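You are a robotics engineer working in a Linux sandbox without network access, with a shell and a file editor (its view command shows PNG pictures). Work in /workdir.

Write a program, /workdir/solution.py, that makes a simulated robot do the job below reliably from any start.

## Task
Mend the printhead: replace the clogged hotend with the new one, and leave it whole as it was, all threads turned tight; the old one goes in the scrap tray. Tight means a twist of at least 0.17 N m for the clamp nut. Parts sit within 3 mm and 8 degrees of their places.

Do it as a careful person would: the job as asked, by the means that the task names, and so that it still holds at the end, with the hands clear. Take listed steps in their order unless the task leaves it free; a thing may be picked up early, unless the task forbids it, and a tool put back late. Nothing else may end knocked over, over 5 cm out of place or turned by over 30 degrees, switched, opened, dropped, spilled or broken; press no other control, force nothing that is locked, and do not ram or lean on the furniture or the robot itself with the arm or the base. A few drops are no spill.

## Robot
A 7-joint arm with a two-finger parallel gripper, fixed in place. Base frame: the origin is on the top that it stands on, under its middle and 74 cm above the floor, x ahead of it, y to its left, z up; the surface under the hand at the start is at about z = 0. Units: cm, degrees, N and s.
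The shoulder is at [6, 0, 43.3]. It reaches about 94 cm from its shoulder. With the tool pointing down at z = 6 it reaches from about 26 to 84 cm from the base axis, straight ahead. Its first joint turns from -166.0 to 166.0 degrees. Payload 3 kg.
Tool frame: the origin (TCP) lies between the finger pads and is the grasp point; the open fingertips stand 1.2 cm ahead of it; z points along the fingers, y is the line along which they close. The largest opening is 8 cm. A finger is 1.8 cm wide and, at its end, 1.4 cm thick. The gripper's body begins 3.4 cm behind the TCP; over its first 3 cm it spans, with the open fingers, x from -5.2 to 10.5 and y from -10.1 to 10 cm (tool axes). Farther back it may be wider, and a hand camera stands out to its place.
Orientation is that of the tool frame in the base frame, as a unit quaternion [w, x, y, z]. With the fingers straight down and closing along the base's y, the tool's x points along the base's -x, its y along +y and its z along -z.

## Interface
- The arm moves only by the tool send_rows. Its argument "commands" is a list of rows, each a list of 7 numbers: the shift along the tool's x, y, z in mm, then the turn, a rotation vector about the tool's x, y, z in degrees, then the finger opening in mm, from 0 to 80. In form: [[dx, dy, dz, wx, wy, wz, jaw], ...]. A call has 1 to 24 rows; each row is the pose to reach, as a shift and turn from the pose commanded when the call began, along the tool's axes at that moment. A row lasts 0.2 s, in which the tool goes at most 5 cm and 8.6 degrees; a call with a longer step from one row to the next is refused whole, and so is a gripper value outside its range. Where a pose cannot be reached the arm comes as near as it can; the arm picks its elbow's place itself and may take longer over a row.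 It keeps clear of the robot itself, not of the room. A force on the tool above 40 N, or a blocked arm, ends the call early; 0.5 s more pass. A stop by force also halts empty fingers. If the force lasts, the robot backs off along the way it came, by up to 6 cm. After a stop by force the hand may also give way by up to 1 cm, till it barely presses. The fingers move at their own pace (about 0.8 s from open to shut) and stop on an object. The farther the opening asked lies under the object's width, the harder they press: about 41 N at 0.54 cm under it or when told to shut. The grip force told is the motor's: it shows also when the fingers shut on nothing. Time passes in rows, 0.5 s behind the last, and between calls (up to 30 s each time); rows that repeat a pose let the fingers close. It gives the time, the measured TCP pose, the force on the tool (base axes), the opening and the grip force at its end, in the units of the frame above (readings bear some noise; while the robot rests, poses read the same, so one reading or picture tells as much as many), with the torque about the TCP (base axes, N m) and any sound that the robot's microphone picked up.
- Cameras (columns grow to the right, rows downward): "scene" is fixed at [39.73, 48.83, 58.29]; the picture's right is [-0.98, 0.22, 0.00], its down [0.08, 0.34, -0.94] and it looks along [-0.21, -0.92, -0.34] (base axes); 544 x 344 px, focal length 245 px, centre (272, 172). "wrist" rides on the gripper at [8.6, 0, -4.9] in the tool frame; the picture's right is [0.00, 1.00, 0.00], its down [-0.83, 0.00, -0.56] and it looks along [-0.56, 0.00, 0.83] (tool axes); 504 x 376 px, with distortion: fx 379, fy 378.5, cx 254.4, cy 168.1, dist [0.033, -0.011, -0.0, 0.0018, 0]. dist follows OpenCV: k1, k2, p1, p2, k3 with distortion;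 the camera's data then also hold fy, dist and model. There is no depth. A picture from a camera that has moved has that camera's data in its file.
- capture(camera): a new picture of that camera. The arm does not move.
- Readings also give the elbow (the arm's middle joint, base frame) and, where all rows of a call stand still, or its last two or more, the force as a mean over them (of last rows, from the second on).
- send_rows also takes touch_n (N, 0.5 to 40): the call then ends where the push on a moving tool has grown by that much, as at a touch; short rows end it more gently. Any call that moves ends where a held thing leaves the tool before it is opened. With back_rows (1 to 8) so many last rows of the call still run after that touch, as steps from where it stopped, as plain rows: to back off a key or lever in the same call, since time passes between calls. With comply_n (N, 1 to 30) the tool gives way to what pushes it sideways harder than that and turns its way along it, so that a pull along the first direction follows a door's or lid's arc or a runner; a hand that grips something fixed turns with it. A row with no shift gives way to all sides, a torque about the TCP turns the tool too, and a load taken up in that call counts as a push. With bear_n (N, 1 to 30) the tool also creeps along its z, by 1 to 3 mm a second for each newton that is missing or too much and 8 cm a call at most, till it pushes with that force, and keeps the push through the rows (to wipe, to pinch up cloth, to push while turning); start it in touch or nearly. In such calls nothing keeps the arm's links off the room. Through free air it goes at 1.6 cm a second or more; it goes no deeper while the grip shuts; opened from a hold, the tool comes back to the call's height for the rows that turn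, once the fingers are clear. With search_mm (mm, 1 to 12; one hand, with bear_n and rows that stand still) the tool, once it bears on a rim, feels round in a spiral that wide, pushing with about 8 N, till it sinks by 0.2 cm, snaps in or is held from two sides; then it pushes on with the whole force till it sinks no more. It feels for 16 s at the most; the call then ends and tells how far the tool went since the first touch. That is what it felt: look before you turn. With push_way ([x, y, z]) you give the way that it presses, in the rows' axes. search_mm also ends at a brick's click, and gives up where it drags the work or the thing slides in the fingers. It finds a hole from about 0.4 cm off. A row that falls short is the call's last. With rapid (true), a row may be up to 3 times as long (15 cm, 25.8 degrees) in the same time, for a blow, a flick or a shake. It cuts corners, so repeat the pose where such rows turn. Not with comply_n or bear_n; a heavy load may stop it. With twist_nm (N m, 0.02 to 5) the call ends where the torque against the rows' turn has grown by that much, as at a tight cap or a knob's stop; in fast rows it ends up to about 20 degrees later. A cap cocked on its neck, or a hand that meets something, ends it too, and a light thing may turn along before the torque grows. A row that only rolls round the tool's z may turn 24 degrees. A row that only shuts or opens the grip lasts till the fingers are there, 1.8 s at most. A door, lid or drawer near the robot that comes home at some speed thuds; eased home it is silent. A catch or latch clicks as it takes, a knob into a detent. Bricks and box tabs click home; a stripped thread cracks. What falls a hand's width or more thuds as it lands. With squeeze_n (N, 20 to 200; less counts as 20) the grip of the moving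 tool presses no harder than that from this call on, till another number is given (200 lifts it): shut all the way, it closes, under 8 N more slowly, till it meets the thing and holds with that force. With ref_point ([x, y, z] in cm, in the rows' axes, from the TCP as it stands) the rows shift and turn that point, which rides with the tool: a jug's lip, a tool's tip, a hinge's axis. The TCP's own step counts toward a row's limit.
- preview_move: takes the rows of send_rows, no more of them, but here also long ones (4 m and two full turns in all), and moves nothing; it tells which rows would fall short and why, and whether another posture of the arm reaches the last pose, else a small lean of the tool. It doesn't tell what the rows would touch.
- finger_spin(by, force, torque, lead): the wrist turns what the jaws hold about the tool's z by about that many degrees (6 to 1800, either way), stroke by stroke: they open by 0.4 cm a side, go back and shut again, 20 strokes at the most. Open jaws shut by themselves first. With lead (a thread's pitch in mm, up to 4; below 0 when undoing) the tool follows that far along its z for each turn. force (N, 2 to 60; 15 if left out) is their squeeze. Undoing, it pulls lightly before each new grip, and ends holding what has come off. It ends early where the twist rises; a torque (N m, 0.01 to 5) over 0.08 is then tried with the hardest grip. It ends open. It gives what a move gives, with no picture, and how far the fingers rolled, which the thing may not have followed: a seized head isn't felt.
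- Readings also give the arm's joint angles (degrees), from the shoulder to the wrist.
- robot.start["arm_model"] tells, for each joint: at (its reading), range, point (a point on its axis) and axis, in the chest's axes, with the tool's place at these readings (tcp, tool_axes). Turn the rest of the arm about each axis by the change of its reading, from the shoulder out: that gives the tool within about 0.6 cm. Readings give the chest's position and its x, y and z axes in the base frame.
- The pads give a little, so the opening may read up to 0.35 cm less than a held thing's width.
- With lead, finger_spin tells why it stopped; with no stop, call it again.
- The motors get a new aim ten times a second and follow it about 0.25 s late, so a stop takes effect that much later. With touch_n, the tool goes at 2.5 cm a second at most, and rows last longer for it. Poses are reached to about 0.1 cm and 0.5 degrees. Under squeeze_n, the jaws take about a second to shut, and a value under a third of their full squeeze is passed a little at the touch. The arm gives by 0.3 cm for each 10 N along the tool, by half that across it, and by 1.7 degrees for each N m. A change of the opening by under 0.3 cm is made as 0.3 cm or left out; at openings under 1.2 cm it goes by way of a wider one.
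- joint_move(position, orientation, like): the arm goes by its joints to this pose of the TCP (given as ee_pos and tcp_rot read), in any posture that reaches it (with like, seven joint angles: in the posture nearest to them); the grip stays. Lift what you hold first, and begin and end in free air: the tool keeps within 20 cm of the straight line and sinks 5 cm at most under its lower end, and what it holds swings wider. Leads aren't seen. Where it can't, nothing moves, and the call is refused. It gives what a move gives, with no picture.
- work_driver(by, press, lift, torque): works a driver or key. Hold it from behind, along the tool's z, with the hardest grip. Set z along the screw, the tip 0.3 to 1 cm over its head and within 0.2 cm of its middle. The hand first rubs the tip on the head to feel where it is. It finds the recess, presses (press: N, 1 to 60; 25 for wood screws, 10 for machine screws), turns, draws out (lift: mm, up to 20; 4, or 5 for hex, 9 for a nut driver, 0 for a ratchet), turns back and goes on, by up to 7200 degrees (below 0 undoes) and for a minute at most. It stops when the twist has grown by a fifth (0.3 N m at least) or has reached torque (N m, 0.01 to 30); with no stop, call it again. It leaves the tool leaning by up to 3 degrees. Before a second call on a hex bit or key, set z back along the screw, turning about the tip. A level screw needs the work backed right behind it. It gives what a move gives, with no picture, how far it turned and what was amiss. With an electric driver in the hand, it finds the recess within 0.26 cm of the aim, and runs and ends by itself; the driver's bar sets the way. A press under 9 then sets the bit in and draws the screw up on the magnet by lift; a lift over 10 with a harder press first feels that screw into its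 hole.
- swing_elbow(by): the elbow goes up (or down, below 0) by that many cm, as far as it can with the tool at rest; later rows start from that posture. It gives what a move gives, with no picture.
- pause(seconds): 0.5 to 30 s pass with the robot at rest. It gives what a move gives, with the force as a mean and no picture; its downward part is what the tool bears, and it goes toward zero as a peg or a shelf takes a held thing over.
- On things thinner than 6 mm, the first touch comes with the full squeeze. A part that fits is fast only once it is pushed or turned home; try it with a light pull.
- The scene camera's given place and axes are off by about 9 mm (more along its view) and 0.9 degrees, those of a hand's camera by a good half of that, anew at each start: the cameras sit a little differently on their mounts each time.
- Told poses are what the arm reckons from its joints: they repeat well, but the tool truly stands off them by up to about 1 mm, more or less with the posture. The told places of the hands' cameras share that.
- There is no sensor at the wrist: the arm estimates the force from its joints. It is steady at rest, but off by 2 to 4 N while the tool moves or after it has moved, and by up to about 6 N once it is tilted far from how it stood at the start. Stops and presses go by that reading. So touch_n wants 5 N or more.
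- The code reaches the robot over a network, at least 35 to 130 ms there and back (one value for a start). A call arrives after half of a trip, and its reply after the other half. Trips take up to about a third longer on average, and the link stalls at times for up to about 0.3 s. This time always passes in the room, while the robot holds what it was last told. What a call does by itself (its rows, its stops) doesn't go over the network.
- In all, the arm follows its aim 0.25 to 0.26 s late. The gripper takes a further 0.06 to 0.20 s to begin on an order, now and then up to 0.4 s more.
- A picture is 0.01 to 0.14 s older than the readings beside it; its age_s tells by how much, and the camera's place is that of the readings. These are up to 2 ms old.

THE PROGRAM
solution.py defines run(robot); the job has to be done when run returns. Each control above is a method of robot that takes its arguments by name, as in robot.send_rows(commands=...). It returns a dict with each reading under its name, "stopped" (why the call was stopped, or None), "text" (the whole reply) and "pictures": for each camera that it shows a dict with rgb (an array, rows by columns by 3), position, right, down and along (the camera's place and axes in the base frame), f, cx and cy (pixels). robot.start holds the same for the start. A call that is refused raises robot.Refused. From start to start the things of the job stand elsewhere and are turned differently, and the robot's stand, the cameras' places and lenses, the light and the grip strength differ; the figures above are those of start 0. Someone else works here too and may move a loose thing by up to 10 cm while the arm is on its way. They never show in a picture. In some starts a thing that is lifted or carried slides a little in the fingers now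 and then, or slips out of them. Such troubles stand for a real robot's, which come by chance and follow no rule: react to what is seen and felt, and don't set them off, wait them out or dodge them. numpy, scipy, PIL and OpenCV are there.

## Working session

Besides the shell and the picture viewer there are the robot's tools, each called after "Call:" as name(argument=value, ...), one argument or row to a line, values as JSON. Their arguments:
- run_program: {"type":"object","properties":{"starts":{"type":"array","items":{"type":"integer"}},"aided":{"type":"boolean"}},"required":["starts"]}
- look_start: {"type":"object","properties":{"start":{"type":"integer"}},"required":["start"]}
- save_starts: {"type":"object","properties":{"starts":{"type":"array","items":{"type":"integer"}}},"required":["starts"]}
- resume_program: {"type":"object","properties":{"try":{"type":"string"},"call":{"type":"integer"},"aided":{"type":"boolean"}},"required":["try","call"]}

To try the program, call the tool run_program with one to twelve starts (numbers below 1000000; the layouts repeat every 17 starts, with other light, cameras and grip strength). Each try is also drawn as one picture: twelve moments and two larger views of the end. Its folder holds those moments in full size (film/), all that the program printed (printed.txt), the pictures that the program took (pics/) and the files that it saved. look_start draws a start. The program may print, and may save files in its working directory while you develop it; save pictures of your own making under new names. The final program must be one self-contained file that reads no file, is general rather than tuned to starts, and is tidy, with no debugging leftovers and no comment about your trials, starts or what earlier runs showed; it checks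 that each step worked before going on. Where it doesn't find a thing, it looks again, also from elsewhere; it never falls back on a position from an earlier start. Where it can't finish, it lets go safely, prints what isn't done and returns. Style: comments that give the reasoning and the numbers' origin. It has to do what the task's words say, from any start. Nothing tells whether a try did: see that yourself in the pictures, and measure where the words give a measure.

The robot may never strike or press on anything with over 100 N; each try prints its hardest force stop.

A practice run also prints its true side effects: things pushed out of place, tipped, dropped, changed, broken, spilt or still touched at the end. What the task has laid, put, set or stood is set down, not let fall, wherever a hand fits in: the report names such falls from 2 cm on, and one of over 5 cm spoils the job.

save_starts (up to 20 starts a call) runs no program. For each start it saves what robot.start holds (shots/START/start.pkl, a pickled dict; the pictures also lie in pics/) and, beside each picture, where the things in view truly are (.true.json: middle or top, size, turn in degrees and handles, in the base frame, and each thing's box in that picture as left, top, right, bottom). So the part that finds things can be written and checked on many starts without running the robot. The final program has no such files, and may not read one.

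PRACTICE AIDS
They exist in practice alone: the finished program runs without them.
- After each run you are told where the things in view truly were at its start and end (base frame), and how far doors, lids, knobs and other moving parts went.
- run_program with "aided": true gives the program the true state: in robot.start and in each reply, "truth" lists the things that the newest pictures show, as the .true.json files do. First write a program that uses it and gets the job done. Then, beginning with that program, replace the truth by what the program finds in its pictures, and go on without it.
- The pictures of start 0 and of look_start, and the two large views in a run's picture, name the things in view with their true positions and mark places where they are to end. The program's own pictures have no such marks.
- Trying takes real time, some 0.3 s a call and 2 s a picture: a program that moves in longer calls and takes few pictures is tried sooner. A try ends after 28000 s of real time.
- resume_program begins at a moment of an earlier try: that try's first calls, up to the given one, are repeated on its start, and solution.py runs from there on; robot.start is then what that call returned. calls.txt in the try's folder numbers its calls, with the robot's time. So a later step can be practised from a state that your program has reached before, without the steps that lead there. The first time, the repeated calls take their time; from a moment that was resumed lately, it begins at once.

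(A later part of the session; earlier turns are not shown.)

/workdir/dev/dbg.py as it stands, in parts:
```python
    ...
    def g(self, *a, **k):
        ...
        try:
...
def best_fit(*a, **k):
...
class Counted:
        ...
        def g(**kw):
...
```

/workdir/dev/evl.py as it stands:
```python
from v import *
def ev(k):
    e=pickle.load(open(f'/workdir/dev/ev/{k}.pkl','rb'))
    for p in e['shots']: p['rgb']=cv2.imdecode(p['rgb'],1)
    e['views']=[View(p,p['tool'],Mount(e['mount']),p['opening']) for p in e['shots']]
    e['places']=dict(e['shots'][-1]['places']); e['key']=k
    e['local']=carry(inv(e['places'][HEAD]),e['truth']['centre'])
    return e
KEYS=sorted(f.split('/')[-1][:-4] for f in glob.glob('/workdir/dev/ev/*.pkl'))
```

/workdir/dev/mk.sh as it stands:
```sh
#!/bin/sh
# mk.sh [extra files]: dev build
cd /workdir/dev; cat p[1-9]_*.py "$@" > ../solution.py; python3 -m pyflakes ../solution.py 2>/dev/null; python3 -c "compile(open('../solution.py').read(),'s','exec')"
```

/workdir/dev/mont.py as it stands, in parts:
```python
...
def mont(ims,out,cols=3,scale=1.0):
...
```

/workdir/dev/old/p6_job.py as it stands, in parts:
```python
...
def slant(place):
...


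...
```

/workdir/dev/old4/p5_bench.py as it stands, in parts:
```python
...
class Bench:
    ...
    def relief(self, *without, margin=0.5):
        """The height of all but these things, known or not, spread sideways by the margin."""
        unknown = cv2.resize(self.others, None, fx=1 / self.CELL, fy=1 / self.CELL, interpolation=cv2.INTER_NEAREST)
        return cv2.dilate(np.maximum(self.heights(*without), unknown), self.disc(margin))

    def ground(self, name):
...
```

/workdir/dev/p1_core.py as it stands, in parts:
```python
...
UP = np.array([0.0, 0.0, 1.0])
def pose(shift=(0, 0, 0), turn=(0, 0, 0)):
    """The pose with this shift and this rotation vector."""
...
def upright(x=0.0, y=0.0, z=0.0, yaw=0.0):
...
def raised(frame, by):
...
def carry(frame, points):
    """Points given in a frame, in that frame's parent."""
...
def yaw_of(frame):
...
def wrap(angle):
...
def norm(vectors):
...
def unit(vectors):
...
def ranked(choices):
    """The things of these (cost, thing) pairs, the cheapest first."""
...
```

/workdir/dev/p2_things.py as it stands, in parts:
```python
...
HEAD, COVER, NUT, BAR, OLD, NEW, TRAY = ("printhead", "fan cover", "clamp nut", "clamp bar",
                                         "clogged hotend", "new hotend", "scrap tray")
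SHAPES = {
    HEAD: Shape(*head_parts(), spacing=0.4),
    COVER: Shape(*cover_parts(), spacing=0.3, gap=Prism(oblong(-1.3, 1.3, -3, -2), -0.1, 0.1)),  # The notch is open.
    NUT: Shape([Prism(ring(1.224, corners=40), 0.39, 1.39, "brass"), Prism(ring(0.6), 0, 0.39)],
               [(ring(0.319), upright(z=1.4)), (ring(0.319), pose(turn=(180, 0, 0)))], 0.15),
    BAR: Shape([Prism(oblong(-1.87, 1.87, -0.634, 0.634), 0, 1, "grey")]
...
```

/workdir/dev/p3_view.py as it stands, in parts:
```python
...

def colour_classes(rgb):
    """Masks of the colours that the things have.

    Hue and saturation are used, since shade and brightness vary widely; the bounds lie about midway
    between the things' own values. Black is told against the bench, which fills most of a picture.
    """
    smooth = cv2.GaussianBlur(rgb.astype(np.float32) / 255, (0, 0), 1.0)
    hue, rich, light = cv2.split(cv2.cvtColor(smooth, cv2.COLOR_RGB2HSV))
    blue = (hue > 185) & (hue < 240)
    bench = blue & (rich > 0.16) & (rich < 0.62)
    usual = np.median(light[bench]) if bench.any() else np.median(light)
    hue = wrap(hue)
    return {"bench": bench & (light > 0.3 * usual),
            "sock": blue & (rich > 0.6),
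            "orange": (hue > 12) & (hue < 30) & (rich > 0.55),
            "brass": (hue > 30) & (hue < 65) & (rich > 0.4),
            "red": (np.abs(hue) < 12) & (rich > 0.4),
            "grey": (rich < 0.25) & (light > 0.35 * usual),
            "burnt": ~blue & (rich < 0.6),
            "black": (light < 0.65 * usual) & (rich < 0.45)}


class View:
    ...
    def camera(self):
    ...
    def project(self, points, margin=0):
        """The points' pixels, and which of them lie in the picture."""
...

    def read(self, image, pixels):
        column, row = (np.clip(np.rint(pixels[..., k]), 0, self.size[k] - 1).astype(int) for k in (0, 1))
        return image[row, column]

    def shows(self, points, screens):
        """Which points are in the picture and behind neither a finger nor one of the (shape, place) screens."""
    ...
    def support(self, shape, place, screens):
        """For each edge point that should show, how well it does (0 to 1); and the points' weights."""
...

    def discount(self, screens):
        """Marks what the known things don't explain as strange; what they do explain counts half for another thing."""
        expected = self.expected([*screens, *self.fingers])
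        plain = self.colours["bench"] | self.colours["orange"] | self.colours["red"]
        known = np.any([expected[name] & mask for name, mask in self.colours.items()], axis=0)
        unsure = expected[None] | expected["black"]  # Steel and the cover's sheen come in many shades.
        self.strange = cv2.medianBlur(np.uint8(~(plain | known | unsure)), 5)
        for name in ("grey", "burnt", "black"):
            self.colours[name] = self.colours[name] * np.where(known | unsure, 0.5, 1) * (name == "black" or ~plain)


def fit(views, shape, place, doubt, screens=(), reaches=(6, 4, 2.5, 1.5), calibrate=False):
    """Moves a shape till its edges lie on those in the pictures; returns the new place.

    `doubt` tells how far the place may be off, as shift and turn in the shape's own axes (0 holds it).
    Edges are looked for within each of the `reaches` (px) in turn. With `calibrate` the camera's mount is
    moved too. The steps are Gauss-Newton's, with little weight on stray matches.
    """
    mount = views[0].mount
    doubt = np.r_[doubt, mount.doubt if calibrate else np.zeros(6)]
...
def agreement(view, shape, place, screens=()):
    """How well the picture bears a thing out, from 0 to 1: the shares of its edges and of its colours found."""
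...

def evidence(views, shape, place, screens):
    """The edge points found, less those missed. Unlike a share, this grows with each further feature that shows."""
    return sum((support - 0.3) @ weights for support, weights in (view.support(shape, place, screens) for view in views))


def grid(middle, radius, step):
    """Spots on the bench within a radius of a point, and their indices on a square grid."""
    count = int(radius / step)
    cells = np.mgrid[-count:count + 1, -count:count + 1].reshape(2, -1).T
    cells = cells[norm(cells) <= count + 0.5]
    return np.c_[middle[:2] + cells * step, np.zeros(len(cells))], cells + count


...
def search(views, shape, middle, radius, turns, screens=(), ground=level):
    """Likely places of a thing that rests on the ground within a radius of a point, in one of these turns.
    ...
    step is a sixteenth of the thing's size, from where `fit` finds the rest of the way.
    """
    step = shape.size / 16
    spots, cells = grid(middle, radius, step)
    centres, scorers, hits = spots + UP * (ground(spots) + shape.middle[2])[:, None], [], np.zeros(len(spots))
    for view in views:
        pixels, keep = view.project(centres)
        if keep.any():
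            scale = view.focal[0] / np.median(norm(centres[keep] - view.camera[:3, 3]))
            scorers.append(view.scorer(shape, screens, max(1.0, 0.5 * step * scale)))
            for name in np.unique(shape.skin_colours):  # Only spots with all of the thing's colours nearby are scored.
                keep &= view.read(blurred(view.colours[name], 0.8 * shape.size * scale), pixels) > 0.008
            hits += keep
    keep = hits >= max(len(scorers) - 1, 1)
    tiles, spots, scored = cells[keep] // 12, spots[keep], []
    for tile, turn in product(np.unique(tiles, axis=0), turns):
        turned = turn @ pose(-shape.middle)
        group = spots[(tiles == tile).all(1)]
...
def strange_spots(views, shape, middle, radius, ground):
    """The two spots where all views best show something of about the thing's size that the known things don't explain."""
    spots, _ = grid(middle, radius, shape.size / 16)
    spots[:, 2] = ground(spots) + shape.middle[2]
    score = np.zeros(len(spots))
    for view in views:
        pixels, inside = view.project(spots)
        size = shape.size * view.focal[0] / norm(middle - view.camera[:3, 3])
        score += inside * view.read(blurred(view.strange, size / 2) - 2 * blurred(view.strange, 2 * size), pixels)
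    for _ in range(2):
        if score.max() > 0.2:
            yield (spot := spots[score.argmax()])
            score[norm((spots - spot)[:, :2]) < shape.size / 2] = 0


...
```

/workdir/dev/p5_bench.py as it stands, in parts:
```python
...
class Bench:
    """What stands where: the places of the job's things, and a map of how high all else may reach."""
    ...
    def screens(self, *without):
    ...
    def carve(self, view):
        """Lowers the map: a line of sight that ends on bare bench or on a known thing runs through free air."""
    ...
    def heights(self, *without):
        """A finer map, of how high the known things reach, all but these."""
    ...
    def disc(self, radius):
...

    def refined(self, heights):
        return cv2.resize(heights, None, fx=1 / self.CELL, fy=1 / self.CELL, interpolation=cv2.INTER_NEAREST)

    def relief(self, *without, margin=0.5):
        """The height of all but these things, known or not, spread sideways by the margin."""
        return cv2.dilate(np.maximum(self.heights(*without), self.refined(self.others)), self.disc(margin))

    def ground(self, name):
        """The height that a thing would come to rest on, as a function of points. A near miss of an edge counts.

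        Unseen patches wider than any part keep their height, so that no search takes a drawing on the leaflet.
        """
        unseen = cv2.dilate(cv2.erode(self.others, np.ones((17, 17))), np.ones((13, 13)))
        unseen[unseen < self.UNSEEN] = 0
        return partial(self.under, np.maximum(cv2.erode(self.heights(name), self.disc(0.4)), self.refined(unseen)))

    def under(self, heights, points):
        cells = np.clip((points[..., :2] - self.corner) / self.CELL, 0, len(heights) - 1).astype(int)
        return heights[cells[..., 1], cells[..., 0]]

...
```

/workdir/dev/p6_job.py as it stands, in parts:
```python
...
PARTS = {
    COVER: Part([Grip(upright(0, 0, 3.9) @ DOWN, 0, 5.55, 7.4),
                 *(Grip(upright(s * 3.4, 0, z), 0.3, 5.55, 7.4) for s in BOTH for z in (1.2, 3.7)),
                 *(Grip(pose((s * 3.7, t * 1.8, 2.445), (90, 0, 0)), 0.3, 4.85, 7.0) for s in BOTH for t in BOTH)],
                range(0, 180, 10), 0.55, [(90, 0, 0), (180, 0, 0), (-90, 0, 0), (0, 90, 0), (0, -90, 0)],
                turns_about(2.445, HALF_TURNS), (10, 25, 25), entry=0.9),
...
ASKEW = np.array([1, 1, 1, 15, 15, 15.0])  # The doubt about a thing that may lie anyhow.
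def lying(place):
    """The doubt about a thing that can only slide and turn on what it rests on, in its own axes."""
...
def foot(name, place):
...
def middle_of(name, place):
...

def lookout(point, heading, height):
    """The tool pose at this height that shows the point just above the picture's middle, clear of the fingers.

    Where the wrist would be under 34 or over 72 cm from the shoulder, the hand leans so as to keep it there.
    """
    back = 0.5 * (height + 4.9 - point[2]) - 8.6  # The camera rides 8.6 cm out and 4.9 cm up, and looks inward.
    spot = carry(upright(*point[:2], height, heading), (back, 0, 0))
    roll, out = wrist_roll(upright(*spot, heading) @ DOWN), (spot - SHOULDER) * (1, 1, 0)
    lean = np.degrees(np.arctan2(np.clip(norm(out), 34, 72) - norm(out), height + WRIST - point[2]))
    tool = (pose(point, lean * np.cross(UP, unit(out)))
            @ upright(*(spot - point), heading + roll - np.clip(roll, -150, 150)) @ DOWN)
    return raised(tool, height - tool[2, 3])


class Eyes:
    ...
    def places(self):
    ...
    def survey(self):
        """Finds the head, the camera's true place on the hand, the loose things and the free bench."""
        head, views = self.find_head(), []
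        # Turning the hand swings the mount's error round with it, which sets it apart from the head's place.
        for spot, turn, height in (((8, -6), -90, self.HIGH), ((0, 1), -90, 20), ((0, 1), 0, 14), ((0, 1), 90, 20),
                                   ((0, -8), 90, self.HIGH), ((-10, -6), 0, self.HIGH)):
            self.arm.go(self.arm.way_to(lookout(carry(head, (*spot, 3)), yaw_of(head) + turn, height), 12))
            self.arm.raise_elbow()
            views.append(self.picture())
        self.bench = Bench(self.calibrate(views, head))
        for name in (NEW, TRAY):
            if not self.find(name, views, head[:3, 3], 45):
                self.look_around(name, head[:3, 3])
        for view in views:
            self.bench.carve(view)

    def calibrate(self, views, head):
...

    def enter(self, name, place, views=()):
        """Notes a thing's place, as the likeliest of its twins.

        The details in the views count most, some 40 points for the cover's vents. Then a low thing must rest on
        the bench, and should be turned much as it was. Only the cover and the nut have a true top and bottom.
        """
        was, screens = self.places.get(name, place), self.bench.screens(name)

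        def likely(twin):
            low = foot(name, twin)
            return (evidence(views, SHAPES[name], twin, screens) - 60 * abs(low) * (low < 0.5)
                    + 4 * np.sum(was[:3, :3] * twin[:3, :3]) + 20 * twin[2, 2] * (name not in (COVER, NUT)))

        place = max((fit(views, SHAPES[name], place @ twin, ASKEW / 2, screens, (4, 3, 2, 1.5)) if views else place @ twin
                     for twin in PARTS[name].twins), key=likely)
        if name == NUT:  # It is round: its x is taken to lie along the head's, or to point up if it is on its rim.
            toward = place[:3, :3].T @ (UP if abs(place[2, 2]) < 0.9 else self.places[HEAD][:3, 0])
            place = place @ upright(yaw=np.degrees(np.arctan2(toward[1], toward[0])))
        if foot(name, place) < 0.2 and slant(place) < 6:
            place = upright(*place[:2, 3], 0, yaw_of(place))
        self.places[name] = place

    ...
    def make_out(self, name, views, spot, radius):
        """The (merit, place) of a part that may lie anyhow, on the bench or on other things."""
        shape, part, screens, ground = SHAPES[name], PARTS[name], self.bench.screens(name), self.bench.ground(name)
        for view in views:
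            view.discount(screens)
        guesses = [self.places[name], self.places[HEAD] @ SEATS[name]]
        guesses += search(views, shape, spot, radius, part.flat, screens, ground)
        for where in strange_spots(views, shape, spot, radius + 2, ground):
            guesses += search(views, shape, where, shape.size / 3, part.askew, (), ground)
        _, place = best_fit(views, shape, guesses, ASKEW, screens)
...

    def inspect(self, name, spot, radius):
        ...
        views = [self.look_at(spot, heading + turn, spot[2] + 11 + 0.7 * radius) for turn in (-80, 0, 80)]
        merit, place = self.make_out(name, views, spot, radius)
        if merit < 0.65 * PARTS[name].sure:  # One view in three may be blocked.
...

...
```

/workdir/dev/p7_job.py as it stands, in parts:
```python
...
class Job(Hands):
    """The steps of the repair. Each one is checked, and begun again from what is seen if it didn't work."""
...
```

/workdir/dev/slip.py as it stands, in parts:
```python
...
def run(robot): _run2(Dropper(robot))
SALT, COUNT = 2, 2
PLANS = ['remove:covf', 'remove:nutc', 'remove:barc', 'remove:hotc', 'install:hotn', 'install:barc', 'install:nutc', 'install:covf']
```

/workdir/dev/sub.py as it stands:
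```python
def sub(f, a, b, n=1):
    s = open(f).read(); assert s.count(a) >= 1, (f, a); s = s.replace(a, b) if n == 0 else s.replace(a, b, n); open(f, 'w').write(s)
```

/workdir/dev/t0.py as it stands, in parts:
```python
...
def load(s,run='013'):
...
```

View /workdir/pics/m.png

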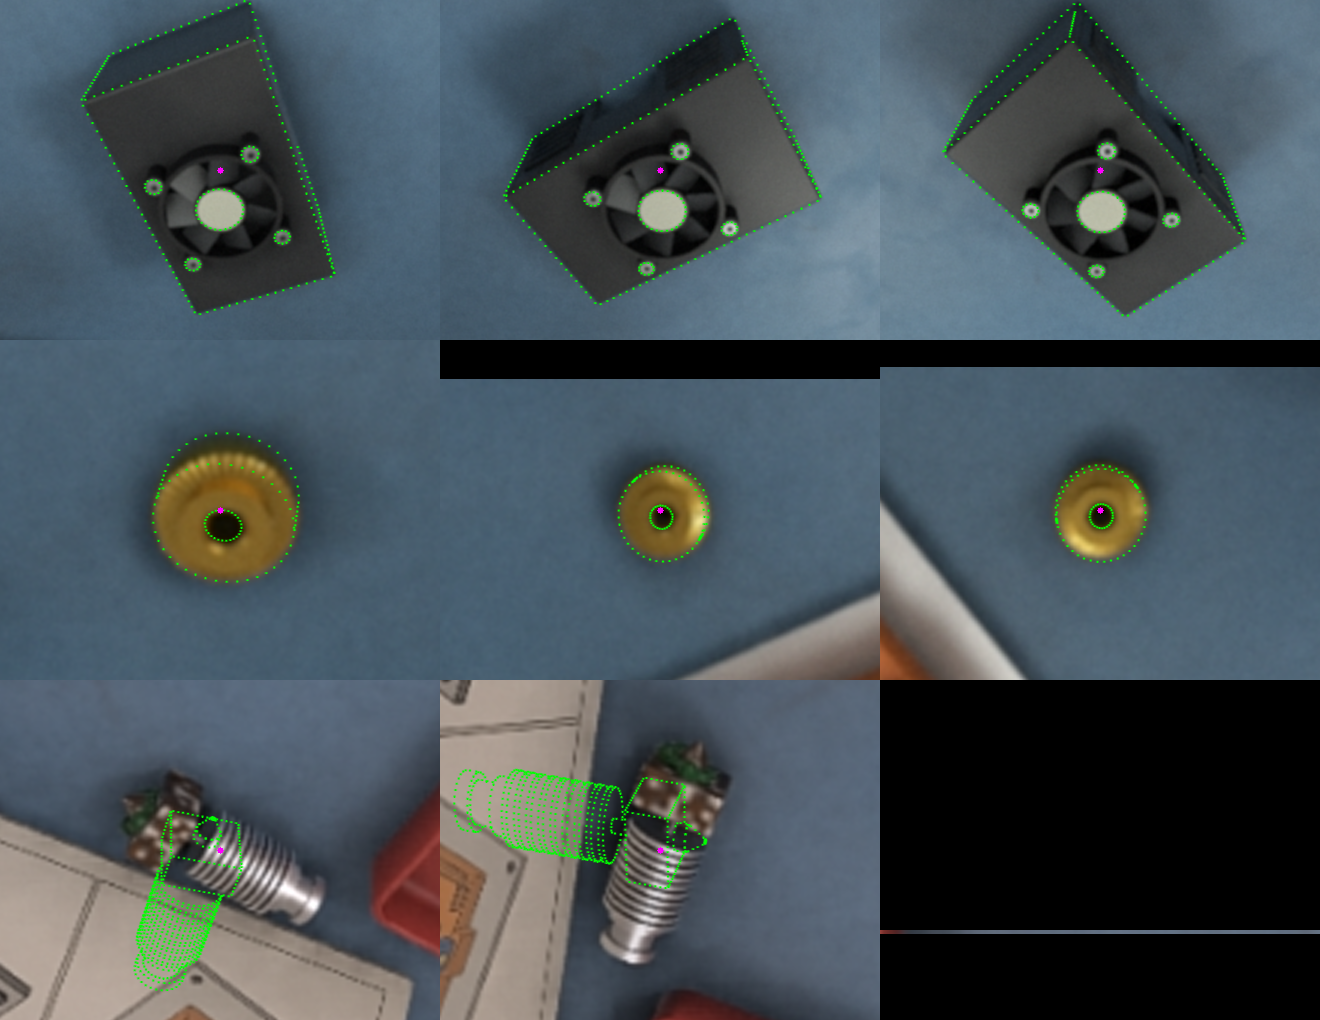

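```bash
cd /workdir/dev; cat > e11.py <<'E'
from evl import *
ims=[]
for k in KEYS:
    e=pickle.load(open(f'ev/{k}.pkl','rb'))
    if e['name']==NUT and not e['wide'] and (80<e['truth']['tilt']<100 or e['truth']['tilt']>170):
        e=ev(k); 
        for p,v in zip(e['shots'],e['views']):
            c=v.project(np.array(e['truth']['centre']))[0].astype(int)
            if p['tool'][2,3]<17 and 45<c[0]<460 and 45<c[1]<330:
                im=cv2.resize(p['rgb'][c[1]-42:c[1]+42,c[0]-42:c[0]+42],None,fx=2,fy=2,interpolation=cv2.INTER_CUBIC); cv2.putText(im,k[:3]+k[4:]+' %d'%e['truth']['tilt'],(2,12),0,0.4,(255,255,0),1); ims.append(im)
print(len(ims)); mont(ims[:48],'/workdir/pics/m.png',8)
E
python3 e11.py
```

```text
43
```

View /workdir/pics/m.png

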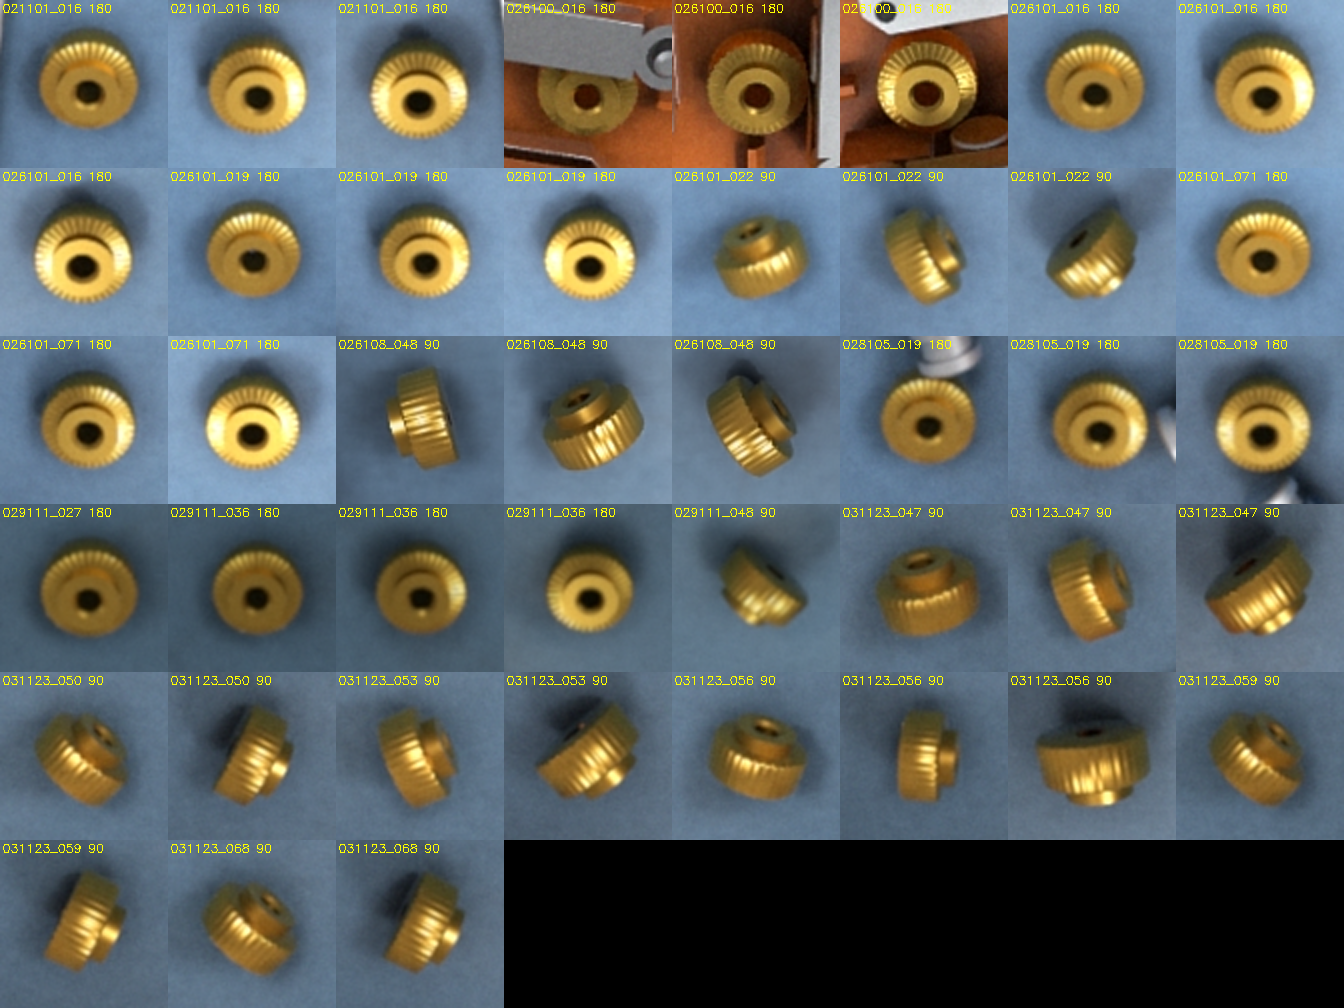

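```bash
cd /workdir/dev; cat > tw.py <<'E'
import os; os.environ['OMP_NUM_THREADS']=os.environ['OPENBLAS_NUM_THREADS']='1'
from evl import *
import multiprocessing as mp
cv2.setNumThreads(1)
def one(k):
    e=pickle.load(open(f'ev/{k}.pkl','rb'))
    if e['name'] not in (NUT,COVER) or e['wide']: return None
    e=ev(k); n=e['name']; j=Job.__new__(Job); j.bench=Bench(e['places'][HEAD]); j.bench.places=e['places']; j.bench.others=pickle.load(open(f"/workdir/runs/{e['run']}/others.pkl",'rb'))
    was=e['places'][n]; tr=e['truth']; spot=middle_of(n,was)
    if norm((spot-tr['centre'])[:2])>5: spot=np.array(tr['centre'])+(0.7,0.7,0)
    m,P=j.make_out(n,e['views'],spot,3); sc=j.bench.screens(n); out=[]
    for t in PARTS[n].twins:
        T=fit(e['views'],SHAPES[n],P@t,ASKEW/2,sc,(4,3,2,1.5)); su=[v.support(SHAPES[n],T,sc) for v in e['views']]
        out.append(dict(T=T,sup=sum(s@w for s,w in su),cnt=sum(w.sum() for s,w in su),foot=foot(n,T),sim=np.sum(was[:3,:3]*T[:3,:3])))
    return dict(k=k,n=n,tr=tr,was=was,tw=out,m=m)
if __name__=='__main__':
    with mp.Pool(2) as p: R=[r for r in p.map(one,KEYS,1) if r]
    pickle.dump(R,open('/tmp/tw.pkl','wb')); print(len(R))
E
cat > e12.py <<'E'
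from evl import *
k='031_119_030'; e=ev(k); n=e['name']; j=Job.__new__(Job); j.bench=Bench(e['places'][HEAD]); j.bench.places=e['places']; j.bench.others=pickle.load(open(f"/workdir/runs/{e['run']}/others.pkl",'rb'))
tr=e['truth']; print(tr); sh=SHAPES[n]; sc=j.bench.screens(n); g=j.bench.ground(n); V=e['views']
for v in V: v.discount(sc)
c=np.array(tr['centre']); print('ground',[float(g(c+(0,-d,0))) for d in range(-3,8)])
G=search(V,sh,np.r_[e['places'][n][:2,3],2],16,PARTS[n].flat,sc,g)
for T in G: print(middle_of(n,T)-c, yaw_of(T), round(best_fit(V,sh,[T],ASKEW,sc)[0],2))
m,T=best_fit(V,sh,[upright(*c[:2],0,y) for y in range(0,360,15)],ASKEW,sc); print('true',m,middle_of(n,T)-c,yaw_of(T),[agreement(v,sh,T,sc) for v in V])
E
python3 e12.py; time python3 tw.py
```

```text
{'name': 'clogged hotend', 'centre': [73.3, -41.3, 1.1], 'size': [2.2, 2.2, 6.7], 'yaw': 89.0, 'tilt': 90, 'foot_top_z': [0.0, 2.2]}
ground [0.0, 0.0, 0.0, 0.0, 0.0, 0.0, 0.0, 0.0, 0.0, 30.0, 30.0]
[ 8.32 -4.76 -0.05] -50.00000000000001 0.18
[ 5.15 -2.95 -0.05] 0.0 0.2
[ 6.06 -2.95 -0.05] 29.999999999999996 0.15
[-0.28 -2.04 -0.05] -170.0 0.24
[ 7.41 -4.3  -0.05] -149.99999999999997 0.2
[ 6.51 -4.3  -0.05] -10.000000000000002 0.22
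[ 3.34 -2.95 -0.05] 9.999999999999998 0.26
[ 6.51 -2.95 -0.05] -120.00000000000001 0.15
true 0.4041120820461754 [-0.01 -0.04 -0.04] -91.23504290253739 [(np.float64(0.6527656131462668), np.float64(0.8852182539682539)), (np.float64(0.687248520464709), np.float64(0.8767959770114943)), (np.float64(0.0), 0.0)]
76
real	6m18.622s
user	12m23.711s
sys	0m1.299s
```

```bash
cd /workdir/dev; cat > ed.py <<'E'
from sub import sub
f='p5_bench.py'
sub(f,'''    def refined(self, heights):
        return cv2.resize(heights, None, fx=1 / self.CELL, fy=1 / self.CELL, interpolation=cv2.INTER_NEAREST)

''','')
sub(f,'''        return cv2.dilate(np.maximum(self.heights(*without), self.refined(self.others)), self.disc(margin))
''','''        unknown = cv2.resize(self.others, None, fx=1 / self.CELL, fy=1 / self.CELL, interpolation=cv2.INTER_NEAREST)
        return cv2.dilate(np.maximum(self.heights(*without), unknown), self.disc(margin))
''')
s=open(f).read(); a=s.index('    def ground('); b=s.index('    def under(')
s=s[:a]+'''    def ground(self, name):
        """The height that a thing would come to rest on, as a function of points. A near miss of an edge counts."""
        return partial(self.under, cv2.erode(self.heights(name), self.disc(0.4)))

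'''+s[b:]
open(f,'w').write(s)
f='p6_job.py'
sub(f,'''            self.bench.carve(view)
            merit, place = self.make_out''','''            merit, place = self.make_out''')
sub(f,'''            view.discount(screens)''','''            view.discount(screens, shape.size * view.scale(spot))''')
f='p3_view.py'
sub(f,'''def colour_classes(rgb):''','''def wider_than(mask, width):
    """The part of a mask that a disc of this width can cover from within."""
    def depth(mask):
        return cv2.distanceTransform(np.uint8(mask), cv2.DIST_L2, 5)

    return depth(depth(mask) < width / 2) < width / 2 + 2


def colour_classes(rgb):''')
sub(f,'''    def read(self, image, pixels):''','''    def scale(self, points):
        """Pixels per cm, about where these points are."""
        return self.focal[0] / np.median(norm(points - self.camera[:3, 3]))

    def read(self, image, pixels):''')
s=open(f).read(); a=s.index('    def discount('); b=s.index('def fit(')
s=s[:a]+'''    def discount(self, screens, size):
        """Prepares the search for a part of this size (px), and marks as strange what might be it.

        Colours that the known things explain count half. What is wider than the part, like the leaflet with its
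        drawings, doesn't count at all.
        """
        expected = self.expected([*screens, *self.fingers])
        plain = self.colours["bench"] | self.colours["orange"] | self.colours["red"]
        known = np.any([expected[name] & mask for name, mask in self.colours.items()], axis=0)
        known |= expected[None] | expected["black"]  # Steel and the cover's sheen come in many shades.
        sheet = wider_than(~wider_than(known | self.colours["bench"], 12), size)
        self.strange = cv2.medianBlur(np.uint8(~(plain | known | sheet)), 5)
        for name in ("grey", "burnt", "black"):
            self.colours[name] = self.colours[name] * np.where(known, 0.5, 1) * (name == "black" or ~plain)
        self.colours = {name: mask if name == "bench" else mask * ~sheet for name, mask in self.colours.items()}


'''+s[b:]
open(f,'w').write(s)
sub(f,'''            scale = view.focal[0] / np.median(norm(centres[keep] - view.camera[:3, 3]))
''','''            scale = view.scale(centres[keep])
''')
sub(f,'''        size = shape.size * view.focal[0] / norm(middle - view.camera[:3, 3])
''','''        size = shape.size * view.scale(middle)
''')
sub('e12.py','v.discount(sc)',"v.discount(sc,sh.size*v.scale(np.array(tr['centre'])))")
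E
python3 ed.py; python3 e12.py; cat > e13.py <<'E'
from v import *
R=pickle.load(open('/tmp/tw.pkl','rb'))
def right(r,t):
    tr=r['tr']; T=t['T']; 
    if abs(slant(T)-tr['tilt'])>15: return False
    if r['n']==COVER and (tr['tilt']<20 or tr['tilt']>160): return abs(wrap(yaw_of(T)-tr['yaw']))<25
    return norm(middle_of(r['n'],T)-tr['centre'])<0.25
use=[r for r in R if sum(right(r,t) for t in r['tw'])==1]
print(len(use),len(R))
for n in (NUT,COVER):
  U=[r for r in use if r['n']==n]; print(n,len(U))
  for base in (0,.05,.1,.15,.2,.3):
    row=[]
    for fw,pw in ((60,4),(60,2),(60,0),(120,2),(120,0),(200,2)):
        mar=[]
        for r in U:
            sc=[t['sup']-base*t['cnt']-fw*abs(t['foot'])*(t['foot']<.5)+pw*t['sim'] for t in r['tw']]; ok=[right(r,t) for t in r['tw']]
            mar.append(max(s for s,o in zip(sc,ok) if o)-max(s for s,o in zip(sc,ok) if not o))
        row.append(f"{sum(m<0 for m in mar)}({min(mar):.0f})")
    print(base,row)
  for r in U:
    g=[t for t in r['tw'] if right(r,t)][0]; b=max([t for t in r['tw'] if t is not g],key=lambda t:t['sup']-.1*t['cnt']-60*abs(t['foot'])*(t['foot']<.5))
    if g['sup']-b['sup']-.1*(g['cnt']-b['cnt'])<12: print(' ',r['k'],r['tr']['tilt'],'dsup %.0f dcnt %.0f foot %.2f/%.2f dsim %.1f'%(g['sup']-b['sup'],g['cnt']-b['cnt'],g['foot'],b['foot'],g['sim']-b['sim']))
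E
python3 e13.py
```

```text
{'name': 'clogged hotend', 'centre': [73.3, -41.3, 1.1], 'size': [2.2, 2.2, 6.7], 'yaw': 89.0, 'tilt': 90, 'foot_top_z': [0.0, 2.2]}
ground [0.0, 0.0, 0.0, 0.0, 0.0, 0.0, 0.0, 0.0, 0.0, 0.0, 0.0]
[-11.6   10.18   1.37] -80.00000000000003 0.05
[-11.6   12.     1.35] -100.0 0.04
[-11.6    8.83   1.87] 100.0 0.04
[-11.6   10.18   1.35] -120.00000000000001 0.06
[-11.6   10.18   1.8 ] 109.99999999999999 0.02
[ 0.17 -0.23 -0.05] -100.0 0.31
[-12.51   9.73   2.04] -100.0 0.06
[-11.6    9.28   1.87] 70.0 0.01
true 0.3141355431887088 [-0.01 -0.04 -0.04] -91.23504290253739 [(np.float64(0.6527656131462668), np.float64(0.38244047619047616)), (np.float64(0.687248520464709), np.float64(0.8633860153256705)), (np.float64(0.0), 0.0)]
57 76
clamp nut 28
0 ['3(-33)', '3(-37)', '4(-42)', '3(-65)', '2(-70)', '2(-103)']
0.05 ['3(-26)', '3(-30)', '3(-35)', '2(-58)', '2(-63)', '2(-96)']
0.1 ['2(-18)', '2(-23)', '2(-28)', '2(-51)', '1(-56)', '1(-89)']
0.15 ['2(-17)', '2(-16)', '3(-21)', '2(-44)', '2(-49)', '2(-81)']
0.2 ['2(-25)', '2(-17)', '3(-13)', '2(-37)', '2(-42)', '2(-74)']
0.3 ['1(-39)', '1(-31)', '2(-23)', '2(-30)', '2(-27)', '2(-60)']
  026_110_017 101 dsup 4 dcnt -19 foot 0.04/0.04 dsim 1.4
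  029_105_019 0 dsup -9 dcnt -143 foot -0.11/0.18 dsim -2.3
  029_109_052 0 dsup -14 dcnt -143 foot 0.47/0.72 dsim 2.4
  029_111_027 180 dsup 19 dcnt 143 foot -0.30/-0.32 dsim -4.0
  031_112_019 0 dsup -13 dcnt -142 foot -0.12/0.12 dsim 1.4
  031_123_050 90 dsup -2 dcnt -1 foot -0.08/-0.10 dsim 3.7
fan cover 29
0 ['0(1)', '1(-7)', '2(-15)', '1(-7)', '2(-15)', '1(-7)']
0.05 ['0(11)', '0(3)', '1(-5)', '0(3)', '1(-5)', '0(3)']
0.1 ['0(21)', '0(13)', '0(5)', '0(13)', '0(5)', '0(14)']
0.15 ['0(32)', '0(24)', '0(16)', '0(24)', '0(16)', '0(24)']
0.2 ['0(24)', '0(16)', '0(8)', '0(16)', '0(8)', '0(16)']
0.3 ['1(-0)', '1(-8)', '1(-16)', '1(-8)', '1(-16)', '1(-7)']
  031_113_069 0 dsup -15 dcnt -204 foot -0.06/-0.06 dsim 4.0
```

```bash
cd /workdir/dev; cat > e14.py <<'E'
import os; os.environ['OMP_NUM_THREADS']=os.environ['OPENBLAS_NUM_THREADS']='1'
from evl import *
import multiprocessing as mp
cv2.setNumThreads(1)
def settled(name,place,ground):
    axis=np.abs(place[2,:3]).argmax(); turn=np.cross(place[:3,axis]*np.sign(place[2,axis]),UP); middle=middle_of(name,place)
    place=pose(middle,np.degrees(np.arcsin(norm(turn)))*unit(turn))@pose(-middle)@place
    points=carry(place,SHAPES[name].points)
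    return raised(place,(ground(points)-points[:,2]).max())
def one(r):
    e=ev(r['k']); n=r['n']; b=Bench(e['places'][HEAD]); b.places=e['places']; sc=b.screens(n); g=b.ground(n); out=[]
    for t in r['tw']:
        T=settled(n,t['T'],g); T=fit(e['views'],SHAPES[n],T,lying(T),sc,(4,3,2,1.5)); su=[v.support(SHAPES[n],T,sc) for v in e['views']]
        out.append(dict(T=T,sup=sum(s@w for s,w in su),cnt=sum(w.sum() for s,w in su),foot=foot(n,T),sim=np.sum(r['was'][:3,:3]*T[:3,:3])))
    r['st']=out; return r
if __name__=='__main__':
    with mp.Pool(2) as p: R=p.map(one,pickle.load(open('/tmp/tw.pkl','rb')),1)
    pickle.dump(R,open('/tmp/tw2.pkl','wb'))
E
python3 e14.py; cat > e15.py <<'E'
from v import *
R=pickle.load(open('/tmp/tw2.pkl','rb'))
def right(r,t):
    tr=r['tr']; T=t['T']; 
    if abs(slant(T)-tr['tilt'])>8: return False
    if r['n']==COVER and (tr['tilt']<20 or tr['tilt']>160) and abs(wrap(yaw_of(T)-tr['yaw']))>25: return False
    return norm(middle_of(r['n'],T)-tr['centre'])<0.2
for n in (NUT,COVER):
  U=[r for r in R if r['n']==n and any(right(r,t) for t in r['tw']+r['st'])]; print(n,len(U),[r['k'] for r in R if r['n']==n and not any(r is u for u in U)])
  for base in (.05,.1,.15,.2,.3):
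    row=[]
    for pen,pw in ((0,2),(.1,2),(.15,2),(.2,2),(.3,2),(.15,0),(.15,4)):
        mar=[]
        for r in U:
            sc=[t['sup']*(1-pen*(i<len(r['tw'])))-base*t['cnt']+pw*t['sim'] for i,t in enumerate(r['tw']+r['st'])]; ok=[right(r,t) for t in r['tw']+r['st']]
            mar.append(max(s for s,o in zip(sc,ok) if o)-max([s for s,o in zip(sc,ok) if not o]+[-99]))
        row.append(f"{sum(m<0 for m in mar)}({min(mar):.0f})")
        if (base,pen,pw)==(.15,.15,2): bad=[(r['k'],r['tr']['tilt'],round(m)) for r,m in zip(U,mar) if m<8]
    print(base,row)
  print(bad)
E
python3 e15.py
```

```text
clamp nut 33 ['026_106_017']
0.05 ['4(-6)', '0(2)', '0(2)', '0(2)', '1(-7)', '1(-0)', '0(5)']
0.1 ['1(-7)', '0(8)', '0(8)', '0(8)', '1(-5)', '0(5)', '0(11)']
0.15 ['1(-14)', '0(9)', '0(9)', '0(9)', '1(-3)', '0(6)', '0(12)']
0.2 ['1(-21)', '0(3)', '0(10)', '0(10)', '1(-1)', '0(7)', '0(7)']
0.3 ['2(-35)', '1(-11)', '0(1)', '0(4)', '0(2)', '0(9)', '1(-7)']
[]
fan cover 42 []
0.05 ['0(3)', '0(5)', '0(5)', '0(5)', '0(5)', '1(-3)', '0(13)']
0.1 ['0(13)', '0(15)', '0(15)', '0(15)', '0(15)', '0(7)', '0(23)']
0.15 ['0(24)', '0(25)', '0(25)', '0(25)', '0(25)', '0(17)', '0(33)']
0.2 ['0(15)', '0(15)', '0(15)', '0(15)', '0(15)', '0(7)', '0(23)']
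0.3 ['1(-8)', '1(-8)', '1(-8)', '1(-8)', '1(-8)', '1(-16)', '1(-0)']
[]
```

```bash
cd /workdir/dev; cat > ed.py <<'E'
from sub import sub
f='p3_view.py'
s=open(f).read(); a=s.index('def evidence('); b=s.index('def grid(')
s=s[:a]+'''def evidence(views, shape, place, screens, trust):
    """The edge points found, less a little for those missed. Unlike a share, it grows with each feature that shows."""
    supports = (view.support(shape, place, screens) for view in views)
    return sum((trust * support - 0.15) @ weights for support, weights in supports)


'''+s[b:]
open(f,'w').write(s)
f='p6_job.py'
s=open(f).read(); a=s.index('    def enter('); b=s.index('        if name == NUT:  # It is round: its x')
s=s[:a]+'''    def enter(self, name, place, views=()):
        """Notes a thing's place, as the likeliest of its twins, each fitted both freely and lying flat.

        The details in the views count most, some 40 points for the cover's vents; a free fit gains about a seventh
        by its freedom alone. Next, a thing should be turned much as it was. Only the cover and the nut have a top.
        """
        shape, was, screens = SHAPES[name], self.places.get(name, place), self.bench.screens(name)
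        choices = [(1.0, place @ twin) for twin in PARTS[name].twins]
        if views:
            ground, refit = self.bench.ground(name), partial(fit, views, shape, screens=screens, reaches=(4, 3, 2, 1.5))
            free = [refit(twin, ASKEW / 2) for _, twin in choices]
            flat = [settled(name, twin, ground) for twin in free]
            choices = [(0.85, twin) for twin in free] + [(1.0, refit(twin, lying(twin))) for twin in flat]
        place = ranked((-evidence(views, shape, twin, screens, trust) - 4 * np.sum(was[:3, :3] * twin[:3, :3])
                        - 20 * twin[2, 2] * (name not in (COVER, NUT)), twin) for trust, twin in choices)[0]
'''+s[b:]
s=s.replace('''def lookout(point''','''def settled(name, place, ground):
    """The nearest way for a thing to lie flat, on the ground beneath it."""
    axis, middle = np.abs(place[2, :3]).argmax(), middle_of(name, place)
    turn = np.cross(place[:3, axis] * np.sign(place[2, axis]), UP)
    place = pose(middle, np.degrees(np.arcsin(norm(turn))) * unit(turn)) @ pose(-middle) @ place
    points = carry(place, SHAPES[name].points)
    return raised(place, (ground(points) - points[:, 2]).max())


def lookout(point''')
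open(f,'w').write(s)
E
python3 ed.py; ./mk.sh dbg.py slip.py; cp /tmp/bm.pkl /tmp/bm_old.pkl; time python3 bm.py > /tmp/bm.txt 2>&1; cat /tmp/bm.txt
```

```text
Still running in the background as job /tmp/bash_jobs.1000/3c5fdf12d774 (pid 8796).
```

```bash
cat /tmp/bm.txt
```

```text
026_101_038 new hotend wide BAD m 0.04 err 13.82 tilt 0/90 dy 19 [13.3 -3.7  1.1] 1s
026_106_013 clamp nut wide BAD m 0.39 err 0.57 tilt 111/122 dy 60 [12.8 -6.4  1.4] 11s
026_106_017 clamp nut  BAD m 0.36 err 0.66 tilt 72/122 dy -142 [12.8 -6.4  1.4] 14s
026_108_044 clamp nut wide BAD m 0.11 err 19.31 tilt 90/90 dy -36 [ -8.9 -21.7   1.3] 7s
026_110_013 clamp nut wide BAD m 0.09 err 25.05 tilt 95/101 dy -32 [23.8 12.6  1.4] 1s
028_101_020 clogged hotend  BAD m 0.46 err 0.39 tilt 0/90 dy 1 [-27.    1.9   1.5] 16s
028_105_027 clamp bar wide BAD m 0.53 err 0.42 tilt 90/0 dy 1 [-11.4   0.3   0.5] 22s
028_110_009 fan cover wide BAD m 0.10 err 36.60 tilt 91/0 dy -61 [ -1.5 -31.5   2.9] 11s
029_105_027 clamp bar wide BAD m 0.61 err 0.41 tilt 69/174 dy 0 [-9.7 -2.8  0.9] 22s
029_111_048 clamp nut  OK m 0.29 err 0.05 tilt 90/90 dy 173 [ 11.7 -12.2   1.2] 10s
031_113_060 fan cover wide OK m 0.43 err 0.11 tilt 180/180 dy 0 [ -1.6 -16.6   2.9] 19s
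031_115_031 clamp bar wide BAD m 0.70 err 0.32 tilt 53/0 dy 1 [-10.7   2.5   0.5] 26s
031_117_016 clamp bar wide BAD m 0.66 err 0.13 tilt 0/167 dy 0 [-8.2  2.   1. ] 22s
031_121_020 clamp nut wide BAD m 0.14 err 0.49 tilt 0/0 dy -23 [24.4  2.   0.7] 3s
250 262 mean time 14.49905668415186
```

```bash
cd /workdir/dev; sed -i 's/^SALT, COUNT = 2, 2/SALT, COUNT = 3, 2/' slip.py; ./mk.sh dbg.py slip.py; grep -n "^SALT" slip.py
```

```text
32:SALT, COUNT = 3, 2
```

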